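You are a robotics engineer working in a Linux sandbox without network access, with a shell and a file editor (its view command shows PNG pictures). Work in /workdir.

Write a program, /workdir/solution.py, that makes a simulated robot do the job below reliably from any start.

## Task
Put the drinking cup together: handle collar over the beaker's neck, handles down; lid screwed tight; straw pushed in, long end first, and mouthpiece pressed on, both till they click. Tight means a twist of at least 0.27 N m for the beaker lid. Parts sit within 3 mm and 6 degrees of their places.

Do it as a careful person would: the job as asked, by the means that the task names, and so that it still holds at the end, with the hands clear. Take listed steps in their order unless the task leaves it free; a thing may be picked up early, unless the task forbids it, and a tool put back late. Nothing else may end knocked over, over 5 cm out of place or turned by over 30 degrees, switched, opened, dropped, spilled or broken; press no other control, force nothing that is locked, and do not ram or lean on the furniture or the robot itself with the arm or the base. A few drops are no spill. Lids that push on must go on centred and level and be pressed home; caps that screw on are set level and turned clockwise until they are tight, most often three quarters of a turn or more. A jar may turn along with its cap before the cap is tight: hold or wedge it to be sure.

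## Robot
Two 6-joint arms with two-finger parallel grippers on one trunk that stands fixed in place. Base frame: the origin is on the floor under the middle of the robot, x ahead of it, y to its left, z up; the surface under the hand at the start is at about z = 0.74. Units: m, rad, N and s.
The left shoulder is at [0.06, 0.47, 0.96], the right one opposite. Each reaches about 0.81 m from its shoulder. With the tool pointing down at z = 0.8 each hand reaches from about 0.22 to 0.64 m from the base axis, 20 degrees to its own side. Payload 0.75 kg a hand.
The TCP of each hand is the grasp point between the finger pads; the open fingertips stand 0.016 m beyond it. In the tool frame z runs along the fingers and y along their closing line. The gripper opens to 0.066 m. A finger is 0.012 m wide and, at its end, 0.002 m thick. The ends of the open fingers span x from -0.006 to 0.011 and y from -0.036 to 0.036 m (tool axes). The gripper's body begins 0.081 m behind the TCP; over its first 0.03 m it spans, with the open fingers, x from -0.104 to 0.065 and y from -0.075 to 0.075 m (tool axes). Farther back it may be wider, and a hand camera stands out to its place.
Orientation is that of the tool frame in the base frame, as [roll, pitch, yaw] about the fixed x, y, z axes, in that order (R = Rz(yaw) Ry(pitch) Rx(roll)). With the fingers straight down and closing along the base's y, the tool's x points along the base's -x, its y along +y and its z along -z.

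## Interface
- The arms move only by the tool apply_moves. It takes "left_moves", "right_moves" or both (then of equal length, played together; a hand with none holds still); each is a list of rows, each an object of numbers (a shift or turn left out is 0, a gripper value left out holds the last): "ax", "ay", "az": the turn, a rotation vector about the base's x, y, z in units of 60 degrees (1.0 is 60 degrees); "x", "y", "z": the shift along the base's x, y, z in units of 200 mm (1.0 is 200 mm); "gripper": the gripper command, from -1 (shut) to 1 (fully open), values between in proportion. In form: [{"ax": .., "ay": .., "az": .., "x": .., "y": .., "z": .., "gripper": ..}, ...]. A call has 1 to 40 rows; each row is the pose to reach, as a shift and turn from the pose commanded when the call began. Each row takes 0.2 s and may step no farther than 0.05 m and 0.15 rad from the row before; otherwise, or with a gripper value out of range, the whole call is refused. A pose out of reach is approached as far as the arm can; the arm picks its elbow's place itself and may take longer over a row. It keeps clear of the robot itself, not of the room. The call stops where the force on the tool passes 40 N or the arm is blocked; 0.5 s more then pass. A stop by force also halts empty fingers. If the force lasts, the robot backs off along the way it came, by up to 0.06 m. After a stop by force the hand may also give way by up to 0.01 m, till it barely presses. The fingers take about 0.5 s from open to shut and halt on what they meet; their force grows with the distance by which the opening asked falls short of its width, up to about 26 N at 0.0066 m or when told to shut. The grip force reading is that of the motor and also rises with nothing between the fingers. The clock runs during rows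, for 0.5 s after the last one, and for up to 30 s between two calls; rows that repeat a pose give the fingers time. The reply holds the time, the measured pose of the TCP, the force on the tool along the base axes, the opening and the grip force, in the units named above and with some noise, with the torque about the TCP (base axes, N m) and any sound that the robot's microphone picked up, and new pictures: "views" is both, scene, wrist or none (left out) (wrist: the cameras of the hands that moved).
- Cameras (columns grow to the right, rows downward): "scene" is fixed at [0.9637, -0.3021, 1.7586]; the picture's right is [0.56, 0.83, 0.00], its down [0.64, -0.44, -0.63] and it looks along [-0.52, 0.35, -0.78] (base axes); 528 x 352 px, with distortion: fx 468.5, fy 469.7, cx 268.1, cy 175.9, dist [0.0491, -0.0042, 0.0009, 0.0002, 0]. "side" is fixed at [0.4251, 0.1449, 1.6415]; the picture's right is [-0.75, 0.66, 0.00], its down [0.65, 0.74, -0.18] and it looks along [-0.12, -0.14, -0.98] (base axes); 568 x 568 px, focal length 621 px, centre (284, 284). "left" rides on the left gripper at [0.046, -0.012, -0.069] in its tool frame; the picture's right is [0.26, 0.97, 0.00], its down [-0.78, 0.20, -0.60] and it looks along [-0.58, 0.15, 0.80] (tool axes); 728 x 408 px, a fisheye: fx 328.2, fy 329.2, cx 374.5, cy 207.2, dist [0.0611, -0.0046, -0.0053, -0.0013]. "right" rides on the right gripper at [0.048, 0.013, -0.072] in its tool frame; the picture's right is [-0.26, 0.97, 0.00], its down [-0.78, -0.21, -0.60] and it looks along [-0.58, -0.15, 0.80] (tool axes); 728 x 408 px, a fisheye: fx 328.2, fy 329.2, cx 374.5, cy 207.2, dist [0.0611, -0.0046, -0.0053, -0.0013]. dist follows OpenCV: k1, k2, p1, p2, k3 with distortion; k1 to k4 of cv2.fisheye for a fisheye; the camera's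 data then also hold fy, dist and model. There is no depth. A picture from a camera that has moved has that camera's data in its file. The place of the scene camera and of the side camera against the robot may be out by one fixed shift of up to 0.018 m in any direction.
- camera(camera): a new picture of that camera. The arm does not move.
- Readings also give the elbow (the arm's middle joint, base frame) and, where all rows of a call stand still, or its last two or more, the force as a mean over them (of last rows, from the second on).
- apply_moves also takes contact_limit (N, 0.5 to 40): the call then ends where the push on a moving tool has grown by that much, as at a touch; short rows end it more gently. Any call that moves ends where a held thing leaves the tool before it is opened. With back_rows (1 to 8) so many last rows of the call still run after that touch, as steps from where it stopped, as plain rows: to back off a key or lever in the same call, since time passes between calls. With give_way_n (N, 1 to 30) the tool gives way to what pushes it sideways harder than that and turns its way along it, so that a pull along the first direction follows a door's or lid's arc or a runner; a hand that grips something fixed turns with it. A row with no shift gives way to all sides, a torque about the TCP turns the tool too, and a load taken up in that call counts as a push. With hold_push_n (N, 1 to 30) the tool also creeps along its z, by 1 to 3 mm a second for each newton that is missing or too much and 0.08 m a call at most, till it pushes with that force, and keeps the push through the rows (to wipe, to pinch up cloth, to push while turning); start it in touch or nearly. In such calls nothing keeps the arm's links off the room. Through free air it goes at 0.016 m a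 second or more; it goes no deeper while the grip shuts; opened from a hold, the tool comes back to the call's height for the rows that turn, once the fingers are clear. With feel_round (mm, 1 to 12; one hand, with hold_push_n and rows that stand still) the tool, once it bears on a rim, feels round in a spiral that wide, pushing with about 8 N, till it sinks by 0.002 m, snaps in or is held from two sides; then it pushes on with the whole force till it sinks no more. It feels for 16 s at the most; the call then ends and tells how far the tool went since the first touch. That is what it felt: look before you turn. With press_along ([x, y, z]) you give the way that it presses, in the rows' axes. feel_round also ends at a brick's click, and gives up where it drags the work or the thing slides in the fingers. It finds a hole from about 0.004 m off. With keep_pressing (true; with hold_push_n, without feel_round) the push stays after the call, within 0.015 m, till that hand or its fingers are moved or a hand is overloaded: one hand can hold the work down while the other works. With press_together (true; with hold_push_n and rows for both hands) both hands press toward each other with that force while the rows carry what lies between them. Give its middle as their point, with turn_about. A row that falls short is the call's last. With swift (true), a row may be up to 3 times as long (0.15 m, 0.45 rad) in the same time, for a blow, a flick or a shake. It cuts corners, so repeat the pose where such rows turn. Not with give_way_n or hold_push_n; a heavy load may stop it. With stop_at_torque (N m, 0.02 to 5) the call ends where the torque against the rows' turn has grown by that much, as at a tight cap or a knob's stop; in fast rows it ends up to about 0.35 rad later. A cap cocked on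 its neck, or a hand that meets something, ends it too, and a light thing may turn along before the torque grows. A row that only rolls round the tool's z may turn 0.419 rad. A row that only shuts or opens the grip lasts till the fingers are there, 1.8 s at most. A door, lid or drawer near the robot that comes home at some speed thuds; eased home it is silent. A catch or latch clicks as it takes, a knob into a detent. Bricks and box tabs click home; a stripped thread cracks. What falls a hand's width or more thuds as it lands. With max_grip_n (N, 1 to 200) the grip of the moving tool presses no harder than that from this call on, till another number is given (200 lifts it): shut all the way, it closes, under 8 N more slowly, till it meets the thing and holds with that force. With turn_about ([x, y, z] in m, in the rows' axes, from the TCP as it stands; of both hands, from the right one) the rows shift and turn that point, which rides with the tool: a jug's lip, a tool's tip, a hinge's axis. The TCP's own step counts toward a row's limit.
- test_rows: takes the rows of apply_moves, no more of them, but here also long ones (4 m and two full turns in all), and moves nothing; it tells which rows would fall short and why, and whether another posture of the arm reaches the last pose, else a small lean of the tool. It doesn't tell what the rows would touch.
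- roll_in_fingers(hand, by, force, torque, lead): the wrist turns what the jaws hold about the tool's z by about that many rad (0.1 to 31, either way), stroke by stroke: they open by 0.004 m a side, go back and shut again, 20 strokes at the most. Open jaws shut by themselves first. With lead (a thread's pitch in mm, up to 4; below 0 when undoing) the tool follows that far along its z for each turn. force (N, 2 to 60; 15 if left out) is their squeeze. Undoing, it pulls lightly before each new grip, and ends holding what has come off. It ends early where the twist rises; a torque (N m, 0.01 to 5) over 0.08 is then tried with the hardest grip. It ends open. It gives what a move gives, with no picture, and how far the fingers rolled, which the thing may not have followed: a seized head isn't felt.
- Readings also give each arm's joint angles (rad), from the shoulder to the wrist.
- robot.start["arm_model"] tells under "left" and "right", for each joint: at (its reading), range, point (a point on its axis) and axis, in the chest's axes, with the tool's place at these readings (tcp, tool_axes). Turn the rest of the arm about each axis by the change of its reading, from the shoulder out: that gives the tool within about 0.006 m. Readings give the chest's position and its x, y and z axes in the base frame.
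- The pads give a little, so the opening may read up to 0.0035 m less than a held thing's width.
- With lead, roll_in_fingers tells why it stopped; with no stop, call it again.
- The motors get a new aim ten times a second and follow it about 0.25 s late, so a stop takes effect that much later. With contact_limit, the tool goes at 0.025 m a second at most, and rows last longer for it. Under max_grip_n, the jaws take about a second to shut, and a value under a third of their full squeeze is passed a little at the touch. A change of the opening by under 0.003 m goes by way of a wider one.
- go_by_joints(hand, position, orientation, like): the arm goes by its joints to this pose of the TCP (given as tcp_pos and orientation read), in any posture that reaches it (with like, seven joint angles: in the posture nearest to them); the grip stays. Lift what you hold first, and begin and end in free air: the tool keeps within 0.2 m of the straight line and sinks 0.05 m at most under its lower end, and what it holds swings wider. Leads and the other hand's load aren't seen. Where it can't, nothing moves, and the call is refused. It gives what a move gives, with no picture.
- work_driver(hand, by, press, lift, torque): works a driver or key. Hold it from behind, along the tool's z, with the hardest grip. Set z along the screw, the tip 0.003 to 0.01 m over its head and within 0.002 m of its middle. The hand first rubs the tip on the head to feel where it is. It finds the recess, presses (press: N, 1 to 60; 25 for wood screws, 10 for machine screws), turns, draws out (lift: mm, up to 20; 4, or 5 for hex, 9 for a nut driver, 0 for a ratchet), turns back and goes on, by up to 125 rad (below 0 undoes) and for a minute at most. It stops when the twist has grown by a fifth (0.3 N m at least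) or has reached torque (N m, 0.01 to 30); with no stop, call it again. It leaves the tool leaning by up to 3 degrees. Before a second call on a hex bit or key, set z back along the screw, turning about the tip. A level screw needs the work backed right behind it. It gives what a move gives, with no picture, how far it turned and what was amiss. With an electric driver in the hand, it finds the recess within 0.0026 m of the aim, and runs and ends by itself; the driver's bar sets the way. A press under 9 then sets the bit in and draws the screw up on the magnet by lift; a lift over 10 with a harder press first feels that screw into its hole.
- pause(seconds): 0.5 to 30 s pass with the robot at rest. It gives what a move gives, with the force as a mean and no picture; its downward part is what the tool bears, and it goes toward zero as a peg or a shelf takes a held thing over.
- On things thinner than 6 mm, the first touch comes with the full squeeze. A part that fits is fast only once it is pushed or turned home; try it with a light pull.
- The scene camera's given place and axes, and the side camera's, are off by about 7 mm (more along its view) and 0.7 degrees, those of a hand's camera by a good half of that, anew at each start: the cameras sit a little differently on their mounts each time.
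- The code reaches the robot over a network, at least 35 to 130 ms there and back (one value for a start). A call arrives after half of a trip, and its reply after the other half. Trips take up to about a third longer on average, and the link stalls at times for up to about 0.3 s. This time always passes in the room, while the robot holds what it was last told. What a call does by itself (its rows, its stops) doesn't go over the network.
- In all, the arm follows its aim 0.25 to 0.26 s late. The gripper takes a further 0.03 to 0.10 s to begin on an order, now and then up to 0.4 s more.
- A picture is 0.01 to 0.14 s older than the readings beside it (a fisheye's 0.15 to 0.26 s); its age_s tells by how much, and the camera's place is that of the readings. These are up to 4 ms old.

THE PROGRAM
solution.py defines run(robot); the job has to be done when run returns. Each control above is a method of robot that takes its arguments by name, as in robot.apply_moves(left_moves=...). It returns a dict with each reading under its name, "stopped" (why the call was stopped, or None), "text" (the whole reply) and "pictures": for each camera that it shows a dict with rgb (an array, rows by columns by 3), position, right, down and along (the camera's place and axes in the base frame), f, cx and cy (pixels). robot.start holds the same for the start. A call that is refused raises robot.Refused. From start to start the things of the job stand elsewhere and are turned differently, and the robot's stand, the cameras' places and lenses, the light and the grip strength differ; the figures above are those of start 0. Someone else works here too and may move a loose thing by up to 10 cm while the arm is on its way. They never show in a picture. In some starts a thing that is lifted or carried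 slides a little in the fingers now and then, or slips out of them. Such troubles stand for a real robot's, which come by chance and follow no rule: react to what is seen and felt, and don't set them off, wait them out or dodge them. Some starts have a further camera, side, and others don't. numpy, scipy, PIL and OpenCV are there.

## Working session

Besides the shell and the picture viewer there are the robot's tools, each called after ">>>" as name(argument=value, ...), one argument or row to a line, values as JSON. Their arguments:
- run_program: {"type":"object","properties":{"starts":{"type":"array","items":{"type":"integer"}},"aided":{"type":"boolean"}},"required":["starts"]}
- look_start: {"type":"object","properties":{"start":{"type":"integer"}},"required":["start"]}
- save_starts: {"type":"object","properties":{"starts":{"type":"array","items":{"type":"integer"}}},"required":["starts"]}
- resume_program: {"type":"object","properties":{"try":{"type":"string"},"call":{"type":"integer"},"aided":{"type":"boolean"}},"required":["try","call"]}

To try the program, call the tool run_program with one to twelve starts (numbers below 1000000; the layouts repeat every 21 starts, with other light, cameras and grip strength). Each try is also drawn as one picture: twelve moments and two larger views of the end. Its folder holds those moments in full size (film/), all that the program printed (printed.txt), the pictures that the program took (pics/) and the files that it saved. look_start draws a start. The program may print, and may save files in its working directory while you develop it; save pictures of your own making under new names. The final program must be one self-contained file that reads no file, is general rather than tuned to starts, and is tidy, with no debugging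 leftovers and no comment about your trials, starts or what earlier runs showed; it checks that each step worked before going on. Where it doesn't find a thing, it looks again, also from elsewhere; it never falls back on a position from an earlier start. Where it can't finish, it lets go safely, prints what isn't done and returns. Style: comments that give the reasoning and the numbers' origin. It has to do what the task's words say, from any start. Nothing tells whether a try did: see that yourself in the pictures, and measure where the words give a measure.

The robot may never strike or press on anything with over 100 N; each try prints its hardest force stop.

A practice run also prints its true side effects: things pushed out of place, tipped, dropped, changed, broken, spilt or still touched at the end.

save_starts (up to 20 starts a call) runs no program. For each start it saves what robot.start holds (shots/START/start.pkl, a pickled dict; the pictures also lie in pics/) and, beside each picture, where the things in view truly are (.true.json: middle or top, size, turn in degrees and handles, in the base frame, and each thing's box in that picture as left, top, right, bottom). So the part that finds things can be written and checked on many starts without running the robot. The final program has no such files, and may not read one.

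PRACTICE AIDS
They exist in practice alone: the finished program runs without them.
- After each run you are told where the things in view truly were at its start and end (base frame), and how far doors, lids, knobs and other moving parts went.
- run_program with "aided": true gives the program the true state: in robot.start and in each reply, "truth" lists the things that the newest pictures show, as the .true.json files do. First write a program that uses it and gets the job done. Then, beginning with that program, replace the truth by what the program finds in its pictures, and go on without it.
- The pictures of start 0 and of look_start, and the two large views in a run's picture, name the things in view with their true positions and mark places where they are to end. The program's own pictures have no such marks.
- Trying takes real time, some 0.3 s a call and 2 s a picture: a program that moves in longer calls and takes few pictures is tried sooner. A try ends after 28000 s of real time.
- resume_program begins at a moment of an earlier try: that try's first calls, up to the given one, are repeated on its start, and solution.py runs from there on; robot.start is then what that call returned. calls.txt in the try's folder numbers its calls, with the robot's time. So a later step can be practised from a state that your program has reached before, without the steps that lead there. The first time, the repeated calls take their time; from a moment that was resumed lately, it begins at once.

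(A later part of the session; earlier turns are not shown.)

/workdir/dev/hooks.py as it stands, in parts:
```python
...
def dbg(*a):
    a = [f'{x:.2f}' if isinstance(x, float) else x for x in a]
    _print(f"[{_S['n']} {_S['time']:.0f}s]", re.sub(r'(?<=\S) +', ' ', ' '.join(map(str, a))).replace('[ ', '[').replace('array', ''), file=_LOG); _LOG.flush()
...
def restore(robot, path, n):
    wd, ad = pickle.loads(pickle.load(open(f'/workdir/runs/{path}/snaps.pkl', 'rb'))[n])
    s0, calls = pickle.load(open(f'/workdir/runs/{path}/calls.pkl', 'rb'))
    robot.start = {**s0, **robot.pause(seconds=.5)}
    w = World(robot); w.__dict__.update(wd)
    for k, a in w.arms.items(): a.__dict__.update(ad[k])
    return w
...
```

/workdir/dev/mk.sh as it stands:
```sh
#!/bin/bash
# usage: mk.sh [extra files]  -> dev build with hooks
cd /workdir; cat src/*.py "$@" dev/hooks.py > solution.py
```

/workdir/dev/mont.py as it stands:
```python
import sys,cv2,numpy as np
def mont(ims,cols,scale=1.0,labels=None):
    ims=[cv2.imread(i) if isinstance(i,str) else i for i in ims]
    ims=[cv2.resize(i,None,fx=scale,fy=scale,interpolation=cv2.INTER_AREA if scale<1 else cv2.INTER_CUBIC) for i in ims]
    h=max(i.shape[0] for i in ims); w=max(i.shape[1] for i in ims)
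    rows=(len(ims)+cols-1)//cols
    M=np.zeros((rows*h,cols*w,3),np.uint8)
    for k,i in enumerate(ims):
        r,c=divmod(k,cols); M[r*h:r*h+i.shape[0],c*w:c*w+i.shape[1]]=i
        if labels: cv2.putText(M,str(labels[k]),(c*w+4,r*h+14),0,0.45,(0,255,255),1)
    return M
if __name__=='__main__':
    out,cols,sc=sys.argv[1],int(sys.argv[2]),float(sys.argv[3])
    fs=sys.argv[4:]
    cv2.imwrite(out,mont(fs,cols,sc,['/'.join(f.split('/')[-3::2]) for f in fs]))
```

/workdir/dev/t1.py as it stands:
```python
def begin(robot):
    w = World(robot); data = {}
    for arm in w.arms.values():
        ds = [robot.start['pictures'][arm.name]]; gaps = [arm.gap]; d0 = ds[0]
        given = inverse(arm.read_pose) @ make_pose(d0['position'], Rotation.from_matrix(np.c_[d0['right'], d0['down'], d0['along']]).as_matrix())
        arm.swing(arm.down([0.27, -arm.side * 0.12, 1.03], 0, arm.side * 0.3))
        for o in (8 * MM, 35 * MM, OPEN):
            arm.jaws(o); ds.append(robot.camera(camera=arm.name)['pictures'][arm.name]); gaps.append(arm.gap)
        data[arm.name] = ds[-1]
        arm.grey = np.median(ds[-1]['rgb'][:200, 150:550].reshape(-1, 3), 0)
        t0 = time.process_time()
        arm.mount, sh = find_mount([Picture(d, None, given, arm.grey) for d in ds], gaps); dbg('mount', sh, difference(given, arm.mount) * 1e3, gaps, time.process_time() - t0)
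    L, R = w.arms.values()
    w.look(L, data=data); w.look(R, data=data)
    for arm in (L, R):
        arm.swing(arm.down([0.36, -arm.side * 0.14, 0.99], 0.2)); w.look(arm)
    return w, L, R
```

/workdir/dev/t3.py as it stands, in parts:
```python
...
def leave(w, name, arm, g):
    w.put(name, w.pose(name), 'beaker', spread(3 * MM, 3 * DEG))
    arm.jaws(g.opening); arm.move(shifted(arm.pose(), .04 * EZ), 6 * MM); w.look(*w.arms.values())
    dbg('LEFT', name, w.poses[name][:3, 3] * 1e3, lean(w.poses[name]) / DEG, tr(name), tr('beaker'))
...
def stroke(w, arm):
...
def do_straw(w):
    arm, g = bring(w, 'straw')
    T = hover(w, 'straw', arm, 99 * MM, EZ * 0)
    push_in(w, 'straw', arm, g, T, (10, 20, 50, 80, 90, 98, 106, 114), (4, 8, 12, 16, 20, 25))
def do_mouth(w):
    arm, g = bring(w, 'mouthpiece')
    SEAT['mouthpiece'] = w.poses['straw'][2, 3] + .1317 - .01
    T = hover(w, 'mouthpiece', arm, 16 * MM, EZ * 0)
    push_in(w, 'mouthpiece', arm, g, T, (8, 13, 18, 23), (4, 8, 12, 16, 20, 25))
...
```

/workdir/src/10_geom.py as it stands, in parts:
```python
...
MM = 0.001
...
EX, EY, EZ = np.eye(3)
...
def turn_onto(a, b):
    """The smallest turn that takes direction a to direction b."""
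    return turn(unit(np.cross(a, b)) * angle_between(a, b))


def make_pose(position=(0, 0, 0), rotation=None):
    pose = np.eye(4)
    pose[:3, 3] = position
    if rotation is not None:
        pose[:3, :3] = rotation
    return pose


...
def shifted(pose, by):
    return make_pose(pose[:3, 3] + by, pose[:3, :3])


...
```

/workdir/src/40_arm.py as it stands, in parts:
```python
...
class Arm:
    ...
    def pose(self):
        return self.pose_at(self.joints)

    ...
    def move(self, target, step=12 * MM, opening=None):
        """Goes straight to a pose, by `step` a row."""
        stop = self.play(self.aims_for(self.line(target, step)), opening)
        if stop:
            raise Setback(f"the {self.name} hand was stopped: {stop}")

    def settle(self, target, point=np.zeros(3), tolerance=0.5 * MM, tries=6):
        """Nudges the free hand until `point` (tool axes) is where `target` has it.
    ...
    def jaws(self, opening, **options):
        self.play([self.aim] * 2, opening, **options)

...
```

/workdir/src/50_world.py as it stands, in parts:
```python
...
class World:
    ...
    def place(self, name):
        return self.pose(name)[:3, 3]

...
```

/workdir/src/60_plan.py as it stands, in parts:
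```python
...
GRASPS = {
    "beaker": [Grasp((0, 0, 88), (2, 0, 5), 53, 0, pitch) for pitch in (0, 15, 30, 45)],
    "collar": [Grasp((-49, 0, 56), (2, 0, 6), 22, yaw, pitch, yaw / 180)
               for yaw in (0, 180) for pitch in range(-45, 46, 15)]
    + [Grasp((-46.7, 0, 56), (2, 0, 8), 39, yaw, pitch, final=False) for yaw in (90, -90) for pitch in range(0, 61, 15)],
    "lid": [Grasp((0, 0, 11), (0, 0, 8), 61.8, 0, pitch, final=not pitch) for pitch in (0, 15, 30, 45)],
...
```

```bash
cd /workdir/runs/011_start0 && grep -E 'mount' log.txt | cut -c1-200;  sed -n '/pressed/,$p' log.txt | cut -c1-170 | grep -v '^  ' | grep -v 'look r '
```

```text
[7 5s] mount 0.83 [11.4 1.5 -11.3 0.1 5.3 7.3] [0.0661, 0.0082, 0.035, 0.066] 2.37
[14 13s] mount 0.72 [-1.9 -4.3 0.1 -6.9 -7.1 9.7] [0.066, 0.0083, 0.0353, 0.0658] 2.14
[96 102s] pressed left [387.5 54. 846.3] gap 60.40 25.80 F [6.8 -7.8 26.9] T [33. -6. -9.] lag [0.1 -33.4 -19.5 -0.3 -6.6 -0.8]
[98 103s] [2.7 -2.6 24.7] 0.00 8.66 846.12 60.40 lid[392. 52.] y23 t0 z88 bea[392. 52.] y-74 t0 z0
[100 104s] [-2.4 1.1 21.6] 0.03 10.30 846.02 60.40 lid[392. 52.] y6 t0 z88 bea[392. 52.] y-74 t0 z0
[102 106s] [1. -1.8 24.8] 0.02 8.51 845.63 60.40 lid[392. 52.] y-11 t0 z88 bea[392. 52.] y-74 t0 z0
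[104 107s] [2.1 -3.6 24.7] 0.00 6.61 845.41 60.40 lid[392. 52.] y-29 t0 z88 bea[392. 52.] y-74 t0 z0
[106 109s] [1.2 -1.1 23.6] 0.06 12.11 845.25 60.10 lid[391. 52.] y-46 t0 z88 bea[391. 52.] y-74 t0 z0
[108 110s] [3.2 -3.1 24.4] -0.01 13.70 845.15 60.10 lid[391. 52.] y-63 t0 z88 bea[391. 52.] y-75 t0 z0
[110 111s] [0.3 0.1 23.5] -0.01 4.13 844.94 60.10 lid[391. 52.] y-80 t0 z87 bea[391. 52.] y-75 t0 z0
[112 113s] [-2.2 0.8 24.3] -0.05 8.71 845.02 60.10 lid[391. 52.] y-97 t0 z87 bea[391. 52.] y-75 t0 z0
[114 114s] [-3.1 3.9 22.9] 0.01 10.30 844.83 60.10 lid[391. 53.] y-114 t0 z87 bea[391. 53.] y-75 t0 z0
[116 115s] [-4. 4.5 21. ] 0.01 9.72 844.75 60.10 lid[391. 53.] y-131 t0 z87 bea[391. 53.] y-75 t0 z0
[118 117s] [-2.4 2.9 20.6] 0.04 6.38 844.64 60.10 lid[391. 53.] y-149 t0 z87 bea[391. 53.] y-75 t0 z0
[120 118s] [0.8 -1.6 22.4] 0.01 9.29 844.27 60.10 lid[391. 53.] y-166 t0 z87 bea[391. 53.] y-75 t0 z0
[122 120s] [1.3 -2.2 23.3] 0.05 12.24 844.16 60.10 lid[391. 53.] y177 t0 z87 bea[391. 53.] y-75 t0 z0
[124 121s] [1.2 -0.5 20.9] 0.05 12.61 843.98 60.10 lid[391. 53.] y160 t0 z86 bea[391. 53.] y-75 t0 z0
[126 122s] [3. -3.4 20.8] -0.02 11.17 843.86 60.10 lid[391. 53.] y143 t0 z86 bea[391. 53.] y-75 t0 z0
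[128 124s] [5.2 -4.2 21.1] -0.05 11.38 843.65 60.10 lid[391. 53.] y126 t0 z86 bea[391. 53.] y-75 t0 z0
[130 125s] [3.3 -3.9 21.2] -0.01 8.91 843.54 60.10 lid[391. 53.] y108 t0 z86 bea[391. 53.] y-75 t0 z0
[132 126s] [3.4 -4.7 19.9] -0.03 12.07 843.44 60.10 lid[391. 53.] y91 t0 z86 bea[391. 53.] y-75 t0 z0
[134 128s] [1. -1.8 20.7] 0.01 8.89 843.23 60.10 lid[391. 53.] y74 t0 z86 bea[391. 53.] y-75 t0 z0
[139 132s] look lr bea 63/75[-3 3 0] col 302/315[-3 2 2] lid 259/270[-3 3 1] hol 83/83[0 2 -4] str 66/72[1 3 0] mou 31/36[0 1 1] 0.4s
[139 132s] LEFT lid [-0.6 -0.4 86.5] 0.36 lid[391. 53.] y74 t0 z86 bea[391. 53.] y-75 t0 z0
[141 138s] look l bea 4/4[-3 3 0] col 111/113[-3 2 1] lid 213/222[-3 3 1] 0.2s
[152 149s] pressed left [386.7 53.9 848.6] gap 60.10 25.90 F [6.8 -7.9 26.5] T [39. -22. -8.] lag [0.8 -33.1 -19. 0.1 -5.2 -1.1]
[154 150s] [2.8 -3.7 25.8] -0.02 8.92 848.48 60.10 lid[390. 53.] y57 t0 z86 bea[390. 53.] y-76 t0 z0
[156 152s] [-2.8 0.9 23.6] 0.02 2.96 848.35 60.10 lid[390. 53.] y40 t0 z86 bea[390. 53.] y-76 t0 z0
[158 153s] [-3.8 3.9 21.5] 0.04 8.58 848.14 60.10 lid[390. 53.] y23 t0 z85 bea[390. 53.] y-76 t0 z0
[160 155s] [-0.3 0.9 24.4] 0.00 7.40 847.94 60.10 lid[390. 53.] y6 t0 z85 bea[390. 53.] y-76 t0 z0
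[162 156s] [1.8 -3.3 27. ] -0.03 9.28 847.75 60.10 lid[390. 52.] y-12 t0 z85 bea[390. 53.] y-76 t0 z0
[164 158s] [2.5 -3.8 27.4] -0.01 3.69 847.54 60.10 lid[390. 52.] y-29 t0 z85 bea[390. 52.] y-76 t0 z0
[166 159s] [-0.4 0.1 26.3] 0.01 10.43 847.46 60.10 lid[390. 52.] y-46 t0 z85 bea[390. 52.] y-76 t0 z0
[168 160s] [0.1 -0.4 25.9] 0.01 2.58 847.35 60.10 lid[390. 52.] y-63 t0 z85 bea[390. 52.] y-76 t0 z0
[170 162s] [0.1 -1.1 24.2] 0.00 10.03 847.07 60.10 lid[390. 52.] y-80 t0 z85 bea[390. 52.] y-76 t0 z0
[172 163s] [2.3 -2.8 26.2] -0.02 6.19 846.97 60.10 lid[390. 52.] y-97 t0 z84 bea[390. 52.] y-76 t0 z0
[174 165s] [0.6 -1. 23.7] 0.04 7.92 846.88 60.10 lid[390. 52.] y-114 t0 z84 bea[390. 52.] y-76 t0 z0
[176 166s] [0.5 1. 24.3] -0.02 7.51 846.81 60.10 lid[390. 52.] y-132 t0 z84 bea[390. 52.] y-76 t0 z0
[178 167s] [-1.4 1.1 23.1] 0.32 45.30 846.71 60.10 lid[390. 52.] y-147 t0 z84 bea[390. 52.] y-77 t0 z0
[180 168s] [-3. 1.6 22.1] 0.58 73.56 846.58 60.10 lid[389. 52.] y-151 t0 z84 bea[389. 52.] y-78 t0 z0
[182 169s] [-2.9 2.3 22. ] 0.65 71.81 845.76 60.10 lid[389. 52.] y-156 t0 z84 bea[389. 52.] y-83 t0 z0
[184 170s] [4.2 -3.9 24.2] 0.55 68.13 845.05 60.00 lid[389. 53.] y-160 t0 z84 bea[389. 53.] y-87 t0 z0
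[186 171s] [2.6 -5.1 23.1] 0.58 71.28 844.47 60.00 lid[389. 53.] y-165 t0 z84 bea[388. 53.] y-92 t0 z0
[188 172s] [-1.7 0.8 22. ] 0.60 68.64 843.82 60.00 lid[389. 54.] y-170 t0 z84 bea[389. 54.] y-97 t0 z0
[190 173s] [-2.6 1.1 20.2] 0.60 65.13 843.30 60.00 lid[389. 54.] y-176 t0 z84 bea[389. 54.] y-102 t0 z0
[192 174s] [2.4 -2.2 20.6] 0.55 62.23 843.33 60.00 lid[391. 55.] y179 t0 z84 bea[391. 55.] y-107 t0 z0
[194 175s] [-3.4 4.4 18.9] 0.57 66.38 843.02 60.10 lid[390. 55.] y174 t0 z84 bea[390. 55.] y-112 t0 z0
[196 176s] [4.2 -5.3 20.9] 0.53 66.81 842.43 60.10 lid[390. 55.] y169 t0 z84 bea[390. 55.] y-117 t0 z0
[198 177s] [-3.7 3. 18.1] 0.49 64.31 842.03 60.40 lid[390. 55.] y163 t0 z84 bea[390. 55.] y-122 t0 z0
[200 178s] [4.2 -5.6 21.1] 0.51 61.47 841.62 60.40 lid[390. 55.] y158 t0 z84 bea[390. 55.] y-128 t0 z0
[202 179s] [3.3 -5.5 19.6] 0.53 60.76 841.31 60.40 lid[389. 55.] y152 t0 z84 bea[389. 55.] y-133 t0 z0
[204 180s] [3.8 -4.8 19.6] 0.50 58.48 841.29 60.40 lid[389. 55.] y147 t0 z84 bea[389. 55.] y-139 t0 z0
[206 181s] [2.3 -4.1 19.8] 0.51 63.74 841.08 60.40 lid[388. 55.] y141 t0 z84 bea[388. 55.] y-144 t0 z0
[208 182s] [1.5 -2.9 17.9] 0.51 60.32 840.99 60.40 lid[388. 55.] y135 t0 z84 bea[388. 56.] y-149 t0 z0
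[210 183s] [2.5 -3. 19. ] 0.43 54.44 840.89 60.40 lid[387. 56.] y129 t0 z84 bea[387. 56.] y-155 t0 z0
[215 187s] look lr bea 76/133[-2 2 0] lid 300/312[-2 3 0] hol 83/87[-1 2 -4] str 64/72[0 2 0] mou 31/36[-1 1 1] MISSING {'collar'} 2.2s
[215 187s] LEFT lid [0. 0.3 84.1] 0.10 lid[387. 56.] y129 t0 z84 bea[387. 56.] y-156 t0 z0
[217 194s] look l lid 251/256[-3 3 0] MISSING {'collar', 'beaker'} 1.0s
[228 206s] pressed left [383.3 59.7 843.9] gap 60.90 26.10 F [3.2 -4. 25. ] T [23. -27. -4.] lag [0.8 -30.7 -21.3 -1.9 -1.1 0.8]
[230 207s] [-1.6 -1.1 22.3] 0.55 67.62 842.25 60.50 lid[386. 59.] y118 t0 z84 bea[386. 59.] y-167 t0 z0
[232 208s] [0.2 -0.3 23. ] 0.51 57.00 841.85 60.50 lid[386. 60.] y112 t0 z84 bea[386. 60.] y-173 t0 z0
[234 209s] [-3.5 3.1 22.5] 0.53 62.98 841.76 60.50 lid[386. 60.] y107 t0 z84 bea[386. 60.] y-178 t0 z0
[236 210s] [-1.6 1.6 23. ] 0.61 66.93 841.48 60.60 lid[387. 61.] y101 t0 z84 bea[387. 61.] y177 t0 z0
[238 211s] [2.1 -4.3 24.5] 0.58 68.21 841.32 60.60 lid[388. 62.] y96 t0 z84 bea[388. 62.] y171 t0 z0
[240 212s] [-2.6 3.3 20.9] 0.49 62.46 841.26 60.60 lid[388. 63.] y90 t0 z84 bea[388. 63.] y166 t0 z0
[242 213s] [1.5 -1.4 23.9] 0.52 65.79 840.94 60.60 lid[389. 63.] y85 t0 z84 bea[389. 63.] y161 t0 z0
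[244 214s] [-0.9 1.9 22.2] 0.64 75.55 840.55 60.60 lid[389. 63.] y80 t0 z84 bea[389. 63.] y155 t0 z0
[246 215s] [4.2 -4.2 25.2] 0.41 57.28 840.39 60.80 lid[390. 64.] y73 t0 z84 bea[390. 64.] y149 t0 z0
[248 216s] [2.3 -1.8 23.3] 0.45 58.70 839.98 60.80 lid[390. 64.] y68 t0 z84 bea[390. 64.] y144 t0 z0
[250 217s] [-3.8 5.2 20.7] 0.46 53.85 839.69 60.80 lid[391. 64.] y62 t0 z84 bea[391. 64.] y138 t0 z0
[252 218s] [5.1 -4. 24.5] 0.58 72.27 839.46 60.80 lid[391. 64.] y57 t0 z84 bea[391. 64.] y133 t0 z0
[254 219s] [1.2 -0.2 22. ] 0.53 65.38 839.29 60.80 lid[391. 64.] y51 t0 z84 bea[391. 64.] y128 t0 z0
[256 220s] [3.9 -3. 22.1] 0.43 51.87 839.00 60.80 lid[391. 64.] y45 t0 z84 bea[391. 64.] y121 t0 z0
[258 221s] [3.2 -2. 22.5] 0.54 64.07 838.79 60.80 lid[391. 64.] y40 t0 z84 bea[391. 64.] y116 t0 z0
[260 222s] [-0.2 1. 18.6] 0.46 53.86 838.69 60.80 lid[392. 63.] y34 t0 z84 bea[392. 63.] y110 t0 z0
[262 223s] [-2.1 4. 16.4] 0.48 60.75 838.47 60.80 lid[392. 63.] y28 t0 z84 bea[392. 63.] y105 t0 z0
[264 224s] [4.6 -3.8 20.5] 0.54 61.73 838.39 60.80 lid[392. 62.] y23 t0 z84 bea[392. 62.] y99 t0 z0
[266 225s] [1.6 -0.1 17.8] 0.40 46.49 838.46 60.80 lid[392. 62.] y16 t0 z84 bea[392. 62.] y93 t0 z0
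[268 226s] [0.7 0.1 19.4] 0.60 64.73 838.37 60.80 lid[392. 62.] y11 t0 z84 bea[392. 62.] y88 t0 z0
[270 227s] [1.4 -2.2 18.3] 0.47 54.45 838.25 60.80 lid[391. 61.] y5 t0 z84 bea[391. 61.] y82 t0 z0
[272 228s] [3.3 -3.8 20.6] 0.46 56.56 838.25 60.80 lid[390. 60.] y-1 t0 z84 bea[390. 60.] y76 t0 z0
[274 229s] [4.8 -5.7 20.4] 0.46 57.75 838.25 60.50 lid[389. 60.] y-7 t0 z84 bea[389. 60.] y70 t0 z0
[276 230s] [2.7 -3.2 20.9] 0.43 48.32 838.12 60.50 lid[389. 60.] y-13 t0 z84 bea[389. 59.] y64 t0 z0
[278 231s] [2.8 -4.4 20.5] 0.47 52.54 838.01 60.50 lid[388. 59.] y-18 t0 z84 bea[388. 59.] y59 t0 z0
[280 232s] [3.8 -3.6 19.5] 0.44 54.69 837.89 60.50 lid[388. 59.] y-24 t0 z84 bea[388. 59.] y53 t0 z0
[282 233s] [2.5 -2.9 21. ] 0.50 59.90 838.01 60.50 lid[387. 59.] y-29 t0 z84 bea[387. 59.] y48 t0 z0
[284 234s] [-2.7 3.2 18.7] 0.50 61.90 838.04 60.50 lid[387. 59.] y-35 t0 z84 bea[387. 59.] y42 t0 z0
[286 235s] [-0.9 2.2 21.4] 0.48 58.13 837.98 60.50 lid[388. 60.] y-41 t0 z84 bea[388. 60.] y36 t0 z0
[288 236s] [-1.5 3.3 21.5] 0.43 49.32 838.03 60.50 lid[390. 62.] y-47 t0 z84 bea[390. 62.] y30 t0 z0
[290 237s] [-0.1 2.8 21.1] 0.49 54.19 837.78 60.50 lid[392. 64.] y-52 t0 z84 bea[391. 64.] y25 t0 z0
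[292 238s] [-2.3 6.2 20. ] 0.60 72.22 837.85 60.50 lid[393. 65.] y-57 t0 z84 bea[393. 65.] y21 t0 z0
[294 239s] [-0.5 4.7 21.7] 0.46 56.24 838.13 60.50 lid[395. 67.] y-63 t0 z84 bea[395. 67.] y14 t0 z0
[296 240s] [3. 0.5 23.1] 0.45 52.29 838.05 60.50 lid[397. 69.] y-69 t0 z84 bea[397. 70.] y9 t0 z0
[298 240s] [3.2 1.8 21.1] 0.43 47.19 838.11 60.50 lid[400. 71.] y-75 t0 z84 bea[399. 72.] y3 t0 z0
[300 241s] [2.6 4.5 20.5] 0.40 50.62 838.21 60.50 lid[402. 73.] y-80 t0 z84 bea[402. 73.] y-2 t0 z0
[302 242s] [0.5 6.3 17.7] 0.42 53.40 838.27 60.50 lid[404. 74.] y-86 t0 z84 bea[404. 75.] y-8 t0 z0
[304 243s] [4.9 2.7 18.9] 0.48 54.93 838.26 60.50 lid[406. 76.] y-91 t0 z84 bea[406. 76.] y-13 t0 z0
[306 244s] [7.3 1.3 16.4] 0.44 58.21 838.09 60.50 lid[408. 77.] y-96 t0 z84 bea[408. 77.] y-18 t0 z0
[308 245s] [4.8 4.5 18. ] 0.42 55.44 838.29 60.50 lid[410. 77.] y-102 t0 z84 bea[410. 78.] y-24 t0 z0
[310 246s] [7.4 1.5 17.3] 0.42 52.74 838.18 60.50 lid[410. 77.] y-108 t0 z84 bea[410. 77.] y-30 t0 z0
[312 247s] [8.7 0.1 17. ] 0.39 48.94 838.17 60.50 lid[410. 76.] y-114 t0 z84 bea[410. 76.] y-36 t0 z0
[314 248s] [12.6 -3.5 16.9] 0.39 52.10 838.23 60.50 lid[410. 75.] y-119 t0 z84 bea[410. 76.] y-41 t0 z0
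[316 249s] [7.3 2.5 15.4] 0.40 53.54 838.21 60.50 lid[409. 75.] y-125 t0 z84 bea[409. 75.] y-47 t0 z0
[318 250s] [4.9 3.3 14.6] 0.46 56.43 838.39 60.50 lid[409. 75.] y-131 t0 z84 bea[409. 75.] y-52 t0 z0
[320 251s] [5.6 2. 14.6] 0.44 52.34 838.55 60.50 lid[408. 74.] y-136 t0 z84 bea[408. 74.] y-58 t0 z0
[322 252s] [6.5 0.8 14.4] 0.40 50.54 838.50 60.50 lid[408. 73.] y-142 t0 z84 bea[408. 74.] y-64 t0 z0
[324 253s] [6.2 1.9 13.6] 0.40 49.23 838.58 60.50 lid[407. 73.] y-148 t0 z84 bea[407. 73.] y-70 t0 z0
[326 254s] [6.6 -0.3 14.4] 0.41 50.05 838.46 60.50 lid[405. 71.] y-154 t0 z84 bea[406. 72.] y-76 t0 z0
[328 255s] [7.8 -0.7 14.5] 0.33 47.16 838.49 60.50 lid[404. 70.] y-160 t0 z84 bea[404. 70.] y-82 t0 z0
[330 256s] [3.8 -0.4 14.7] 0.34 43.50 838.33 60.50 lid[402. 69.] y-166 t0 z84 bea[402. 69.] y-88 t0 z0
[332 257s] [7.1 -2.9 15. ] 0.29 40.38 838.49 60.50 lid[400. 67.] y-172 t0 z84 bea[400. 67.] y-94 t0 z0
[334 258s] [4.8 -1.9 14.6] 0.32 42.38 838.37 60.50 lid[397. 66.] y-179 t0 z84 bea[397. 66.] y-100 t0 z0
[339 262s] look lr lid 323/340[-4 2 0] hol 112/114[-2 2 -4] str 65/74[-1 2 0] mou 33/36[-2 1 1] MISSING {'collar', 'beaker'} 1.4s
[339 262s] LEFT lid [8.9 9.5 83.6] 0.85 lid[398. 66.] y-178 t0 z84 bea[398. 66.] y-100 t0 z0
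[341 269s] look l lid 249/260[-4 2 0] MISSING {'collar', 'beaker'} 0.7s
[355 283s] PLAN straw 0.47 right
[370 299s] miss [0.1 -0.4 -0.9 -7.5 -2.2 -1.1]
[371 300s] closed right [463.3 -80. 863.2] gap 6.80 26.40 F [1.8 1.7 3. ] T [-22. 6. 7.] lag [-0. 7.1 1.1 -12.4 0.8 13.2]
[373 303s] lifted right [461.8 -79.7 909.7] gap 6.20 25.90 F [0.5 0.2 -5. ] T [10. -20. 1.] lag [-0.4 33.2 18.8 -0.4 -3.2 -0.1]
[373 303s] in hand [-3.3 1. -0.6 -7.7 57.5 2.4]
[376 308s] watch 2.42 [336.2 198.7 904.3]
[380 311s] look lr str 204/237[-4 3 -1]t2/1 MISSING {'collar', 'beaker', 'lid', 'holder'} 1.9s
[380 311s] hover [2.1 2.4 -8.8] 1.47 str[388. 55.] y-41 t2 z126 bea[343. 168.] y63 t30 z46
[388 318s] look lr str 179/234[-3 3 -4] MISSING {'collar', 'beaker', 'lid', 'holder'} 1.7s
[388 318s] hover [2.4 -0.6 -0.5] 0.22 str[386. 56.] y-41 t0 z121 bea[342. 169.] y63 t30 z44
[396 325s] look lr str 177/235[-4 3 -2] MISSING {'collar', 'beaker', 'lid', 'holder'} 1.6s
[396 325s] hover [-1. 0.8 1.3] 0.18 str[390. 55.] y-41 t0 z118 bea[341. 169.] y63 t29 z43
[403 333s] 10 [-1. -0. -1.4 -3.9 1.9 -1.1] [1.3 1.9 2.3]
[404 333s] look l str 65/117[-3 3 -4]t1/0 MISSING {'collar', 'beaker', 'lid', 'holder'} 0.8s
[404 333s] str[387. 55.] y-41 t1 z108 bea[341. 169.] y63 t29 z43
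[405 335s] 20 [-0.5 -0.7 -3.4 -5.2 3.3 -0.9] [1.4 1.7 2.9]
[406 335s] look l str 77/118[-3 5 6]t1/1 MISSING {'collar', 'beaker', 'lid', 'holder'} 0.7s
[406 335s] str[387. 55.] y-41 t1 z96 bea[341. 169.] y63 t29 z43
[407 338s] 50 [0.7 -1.1 -1.5 -5.3 1.6 1.1] [1.3 2. 3.6]
[408 338s] look l MISSING {'collar', 'beaker', 'holder', 'lid', 'straw'} 0.8s
[408 338s] str[388. 55.] y-41 t1 z67 bea[341. 169.] y64 t29 z42
[409 342s] 80 [-0.5 -0.6 -3. -2.5 2.6 2.3] [1.3 1.1 3.9]
[410 342s] look l MISSING {'collar', 'beaker', 'holder', 'lid', 'straw'} 0.6s
[410 342s] str[387. 56.] y-41 t1 z37 bea[341. 169.] y64 t29 z42
[411 344s] 90 [-0.9 -0.8 -1.6 0.3 3.4 1.1] [1.2 1.1 3.4]
[412 344s] look l MISSING {'collar', 'beaker', 'holder', 'lid', 'straw'} 0.6s
[412 344s] str[386. 56.] y-41 t1 z28 bea[341. 169.] y64 t29 z42
[413 346s] 98 [-0.6 -0.7 -1.9 -4.1 3.8 1.5] [1.5 0.5 2.4]
[414 346s] look l MISSING {'collar', 'beaker', 'holder', 'lid', 'straw'} 0.7s
[414 346s] str[387. 56.] y-41 t1 z20 bea[341. 169.] y64 t29 z42
[415 348s] 106 [-0.1 -0.6 -2.4 -4.3 3.6 -1.1] [0.7 1.2 3.1]
[416 348s] look l MISSING {'collar', 'beaker', 'holder', 'lid', 'straw'} 0.8s
[416 348s] str[387. 56.] y-41 t1 z11 bea[341. 170.] y64 t29 z42
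[417 350s] 114 [-0.3 -1.1 -1.2 -2.3 3. -1.3] [1.6 2.2 2.8]
[418 350s] look l MISSING {'collar', 'beaker', 'holder', 'lid', 'straw'} 0.7s
[418 350s] str[387. 56.] y-41 t1 z4 bea[341. 170.] y64 t29 z42
[419 352s] 4 right [376.6 46. 858.3] gap 6.20 25.80 F [-0.2 0.3 7.9] T [18. -20. 5.] lag [0.5 -2.9 1.3 -0.8 -15.4 -1.7]
[420 352s] look l MISSING {'collar', 'beaker', 'holder', 'lid', 'straw'} 0.7s
[420 352s] str[385. 53.] y-41 t1 z0 bea[341. 170.] y64 t29 z42
[421 354s] 8 right [375. 45.2 858. ] gap 6.60 26.10 F [2.1 4.3 14.4] T [30. -21. 3.] lag [-0.4 -16. -13. 10.2 -19.1 -11.9]
[422 354s] look l MISSING {'collar', 'beaker', 'holder', 'lid', 'straw'} 0.7s
[422 354s] str[384. 53.] y-41 t1 z0 bea[341. 170.] y64 t29 z42
[423 355s] 12 right [373.8 43. 857.6] gap 6.60 25.70 F [2.2 4.1 19.2] T [29. -19. 4.] lag [-0.8 -25.7 -20.8 1.1 -21.8 -0.6]
[424 355s] look l MISSING {'collar', 'beaker', 'holder', 'lid', 'straw'} 0.7s
[424 355s] str[383. 51.] y-41 t1 z0 bea[340. 170.] y64 t28 z42
[425 357s] 16 right [371.6 39.9 856.7] gap 6.60 26.30 F [2.9 6.4 24.6] T [28. -16. 0.] lag [0.3 -35.3 -26.3 -0.9 -27.5 -1. ]
[426 357s] look l MISSING {'collar', 'beaker', 'holder', 'lid', 'straw'} 0.8s
[426 357s] str[382. 49.] y-41 t4 z-1 bea[340. 170.] y64 t28 z42
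[427 359s] 20 right [368.7 35.7 855.7] gap 6.60 26.00 F [3.2 5.6 30.8] T [37. -10. -5.] lag [-0.4 -44.9 -34.5 1.8 -25.9 -1.2]
[428 359s] look l MISSING {'collar', 'beaker', 'holder', 'lid', 'straw'} 0.8s
[428 359s] str[380. 46.] y-41 t7 z-1 bea[340. 170.] y64 t28 z42
[429 361s] 25 right [364. 28.1 853.8] gap 6.70 25.10 F [0.4 0.2 40.7] T [24. -20. -2.] lag [-1.2 -58.7 -38. 3.3 -22.3 -6.5]
[430 361s] look l MISSING {'collar', 'beaker', 'holder', 'lid', 'straw'} 0.7s
[430 361s] str[377. 42.] y-40 t12 z-1 bea[340. 170.] y64 t28 z42
[435 366s] look lr bea 30/48[-6 86 -60]t28/0 MISSING {'mouthpiece', 'collar', 'holder', 'lid', 'straw'} 2.5s
[435 366s] LEFT straw [-22. -32.3 0.3] 6.74 str[343. -6.] y59 t88 z-2 bea[341. 170.] y64 t28 z42
[435 366s] Traceback (most recent call last):
ValueError: need at least one  to concatenate
```

```bash
cd /workdir && sed -i 's/> \.7/> .42/g; s/arm.play(\[a\]); w.robot.camera(camera=.scene.); dbg(arm.force.*/arm.play([a])/' dev/t3.py && cat > dev/t4.py <<'E'
def run(robot):
    w = restore(robot, '011_start0', 141); arm = w.arms['left']; T = arm.pose()
    T = make_pose(w.place('lid') + .021 * EZ, turn_onto(T[:3, 2], -EZ) @ T[:3, :3])
    arm.settle(shifted(T, .018 * EZ)); arm.move(T, 4 * MM); arm.settle(T); arm.jaws(0)
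    dbg(stroke(w, arm)); leave(w, 'lid', arm, GRASPS['lid'][0])
    do_straw(w); do_mouth(w)
E
dev/mk.sh dev/t1.py dev/t3.py dev/t4.py
```

```text
(no output)
```

>>> resume_program(
  try="011_start0",
  call=141,
  aided=true,
)

```text
start 0: the program ran to its end; ended at 245 s after 106 calls; force stops 0; side effects: none; picture: runs/012_start0/film.png
truly, at the start (base frame, m): drinking beaker middle [0.392, 0.052, 0.789], turned -74.0 degrees; handle collar middle [0.559, 0.17, 0.771], turned -169.0 degrees; beaker lid middle [0.4, 0.181, 0.753], turned -23.0 degrees; valve straw middle [0.468, -0.081, 0.808], turned -61.0 degrees; mouthpiece middle [0.49, -0.119, 0.778], turned -61.0 degrees; foam ball middle [0.476, -0.201, 0.772], turned -87.0 degrees; straw holder middle [0.479, -0.1, 0.756], turned -61.0 degrees; second target rod middle [0.552, -0.196, 0.774], turned to -0.0 degrees (shut 0.0, open 8.0); lid middle [0.58, 0.33, 0.9], turned -60.0 degrees; tumbler middle [0.445, 0.33, 0.786], turned -90.0 degrees; travel mug middle [0.58, 0.33, 0.816], turned -60.0 degrees; foam ball middle [0.641, -0.087, 0.772], turned -83.0 degrees; foam ball middle [0.508, -0.392, 0.773], turned -75.0 degrees; fifth target rod middle [0.567, -0.377, 0.774], turned to 0.0 degrees (shut 0.0, open 8.0); first target rod middle [0.701, -0.08, 0.774], turned to -0.0 degrees (shut 0.0, open 8.0)
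truly, at the end (base frame, m): drinking beaker middle [0.392, 0.052, 0.789], turned -78.0 degrees; handle collar middle [0.392, 0.053, 0.793], turned 128.0 degrees; beaker lid middle [0.392, 0.052, 0.837], turned -151.0 degrees; valve straw middle [0.392, 0.052, 0.824], turned -37.0 degrees; mouthpiece middle [0.489, -0.12, 0.778], turned -61.0 degrees; tumbler middle [0.445, 0.33, 0.786], turned -90.0 degrees; straw holder middle [0.479, -0.1, 0.756], turned -61.0 degrees; lid middle [0.58, 0.33, 0.9], turned -60.0 degrees; travel mug middle [0.58, 0.33, 0.816], turned -60.0 degrees; foam ball middle [0.476, -0.201, 0.772], turned -87.0 degrees; second target rod middle [0.552, -0.196, 0.774], turned to -0.0 degrees (shut 0.0, open 8.0); foam ball middle [0.641, -0.087, 0.772], turned -83.0 degrees; wooden peg middle [0.43, 0.5, 0.77], turned -90.0 degrees; first target rod middle [0.701, -0.08, 0.774], turned to -0.0 degrees (shut 0.0, open 8.0); wooden peg middle [0.564, 0.482, 0.776], turned -90.0 degrees; wooden peg middle [0.43, 0.57, 0.77], turned -90.0 degrees
truly, parts that move: second target rod turns from 0 (shut) to 8 (open) degrees: -0 at the start, -0 to -0 on the way, -0 at the end; fifth target rod turns from 0 (shut) to 8 (open) degrees: 0 at the start, 0 to 0 on the way, 0 at the end; first target rod turns from 0 (shut) to 8 (open) degrees: -0 at the start, -0 to -0 on the way, -0 at the end; seventh target button slides from 0 (shut) to 3 (open) mm: -0 at the start, -0 to -0 on the way, -0 at the end; sixth target button slides from 0 (shut) to 3 (open) mm: -0 at the start, -0 to -0 on the way, -0 at the end; second servo bracket turns from -1 (shut) to 90 (open) degrees: -1.2 at the start, -1.2 to -1.2 on the way, -1.2 at the end
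    return _nx.concatenate(arrs, 0, dtype=dtype, casting=casting)
           ~~~~~~~~~~~~~~~^^^^^^^^^^^^^^^^^^^^^^^^^^^^^^^^^^^^^^^
ValueError: need at least one array to concatenate
```

```bash
cd /workdir/runs/012_start0 && sed -n '/LEFT lid/,$p' log.txt | cut -c1-150 | grep -v '^  ' | grep -v 'look [lr] ' | sed 's/ T \[.*//' | head -80
```

```text
[32 171s] LEFT lid [-0.1 0. 84.4] 0.48 lid[393. 54.] y-152 t0 z84 bea[393. 54.] y-79 t0 z0
[32 171s] PLAN straw 0.47 right
[44 185s] miss [-0.3 0.2 -2.5 -7.2 5.3 5.1]
[45 187s] closed right [463.3 -79.5 861.8] gap 12.10 26.20 F [-1.4 -2.4 2.1]
[47 189s] lifted right [462.7 -79.4 908.6] gap 12.10 26.30 F [1.4 0.3 -4.6]
[47 189s] in hand [-0.1 -0.3 -3.7 -5.3 44.1 -10.9]
[50 194s] watch 2.42 [342. 196.9 904.3]
[54 197s] look lr bea 31/38[-3 3 0] col 100/132[-3 3 1] hol 10/14[-2 0 -4] str 251/269[-3 3 2]t2/2 mou 9/15[-1 1 0] MISSING {'lid'} 1.1s
[54 197s] hover [-4.1 -1.2 -11.9] 1.97 str[396. 53.] y-38 t2 z127 bea[393. 54.] y-79 t0 z0
[61 203s] look lr bea 31/44[-3 2 0] col 114/132[-3 2 1] hol 10/16[-2 -1 -4] str 249/268[-3 3 0] mou 9/14[-2 0 0] MISSING {'lid'} 0.7s
[61 203s] hover [0.7 -0. -1.2] 0.13 str[393. 53.] y-38 t0 z118 bea[393. 54.] y-79 t0 z0
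[69 209s] look lr bea 31/40[-2 1 0] col 112/134[-3 1 1] str 238/267[-4 3 0] mou 10/13[-1 0 1] MISSING {'lid'} 0.5s
[69 209s] hover [-0.1 -1.4 -1.1] 0.51 str[394. 53.] y-38 t0 z118 bea[393. 54.] y-79 t0 z0
[76 216s] 10 [-0.7 0.9 -3. 3.7 -0.9 0.3] [1.1 2.3 4.3]
[77 216s] str[393. 53.] y-38 t0 z104 bea[393. 54.] y-79 t0 z0
[78 218s] 20 [-1.2 0.8 -2.1 1.7 0.1 0.7] [1.2 1.4 3.8]
[79 218s] str[393. 53.] y-38 t0 z95 bea[393. 54.] y-79 t0 z0
[80 221s] 50 [-0.9 0.8 -1.2 6.2 -1.7 -2.1] [1.2 1.7 4. ]
[81 221s] str[393. 53.] y-38 t0 z64 bea[393. 54.] y-79 t0 z0
[82 224s] 80 [-1.1 0.8 -0.7 4.5 -0.6 -1.2] [1.8 2.3 3.1]
[83 224s] str[393. 53.] y-38 t0 z35 bea[393. 54.] y-79 t0 z0
[84 226s] 90 [-1. 0.6 -1. 4.4 -1.1 -0.2] [1.1 2.8 2.8]
[85 226s] str[393. 53.] y-38 t0 z25 bea[393. 54.] y-79 t0 z0
[86 228s] 98 [-1.3 1.3 1.5 9.8 -3. 2. ] [1.2 0.8 4.5]
[87 228s] str[393. 54.] y-38 t1 z19 bea[393. 54.] y-78 t0 z0
[88 230s]   TEXT apply_moves heard: snap
[88 230s] 106 [-0.5 3.3 8.5 20.1 -8. 2.1] [-2. -1.8 11. ]
[89 230s] str[394. 54.] y-38 t1 z18 bea[394. 54.] y-78 t1 z0
[90 232s] 4 right [387.8 54.9 879.3] gap 12.10 25.80 F [-0.8 -1.2 10.4]
[91 232s] str[393. 54.] y-37 t0 z18 bea[393. 54.] y-78 t0 z0
[92 234s] 8 right [387. 54.5 879.6] gap 12.10 26.20 F [1.4 2.8 13. ]
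[93 234s] str[393. 54.] y-37 t0 z18 bea[393. 54.] y-78 t0 z0
[94 235s] 12 right [385.3 52.1 877.8] gap 12.60 25.90 F [1.9 3.6 15.1]
[95 235s] str[392. 52.] y-37 t1 z19 bea[393. 53.] y-78 t1 z0
[96 236s] 16 right [382.3 47.3 872.9] gap 12.50 26.00 F [2.9 4.5 18.3]
[97 236s] str[390. 50.] y-37 t3 z20 bea[391. 51.] y-77 t3 z-1
[98 238s] 20 right [379.7 43.5 868.9] gap 12.20 26.10 F [5.7 9.2 24.5]
[99 238s] str[389. 48.] y-37 t4 z20 bea[390. 50.] y-78 t4 z-1
[100 240s] 25 right [377.7 40.6 868.7] gap 12.50 26.20 F [8. 13.1 33.8]
[101 240s] str[387. 45.] y-37 t6 z21 bea[389. 48.] y-78 t6 z-2
[106 245s] look lr hol 62/103[-4 1 -4] mou 46/65[-3 2 1] MISSING {'beaker', 'lid', 'straw', 'collar'} 2.8s
[106 245s] LEFT straw [-7.6 -13.4 11.3] 2.93 str[392. 52.] y-37 t0 z18 bea[392. 52.] y-78 t0 z0
[106 245s] Traceback (most recent call last):
ValueError: need at least one  to concatenate
```

```bash
cd /workdir/runs/012_start0 && python3 ../../dev/mont.py /tmp/m.png 2 1.0 ov/0032_left.jpg ov/0032_right.jpg ov/0069_left.jpg ov/0069_right.jpg ov/0106_left.jpg ov/0106_right.jpg
```

```text
(no output)
```

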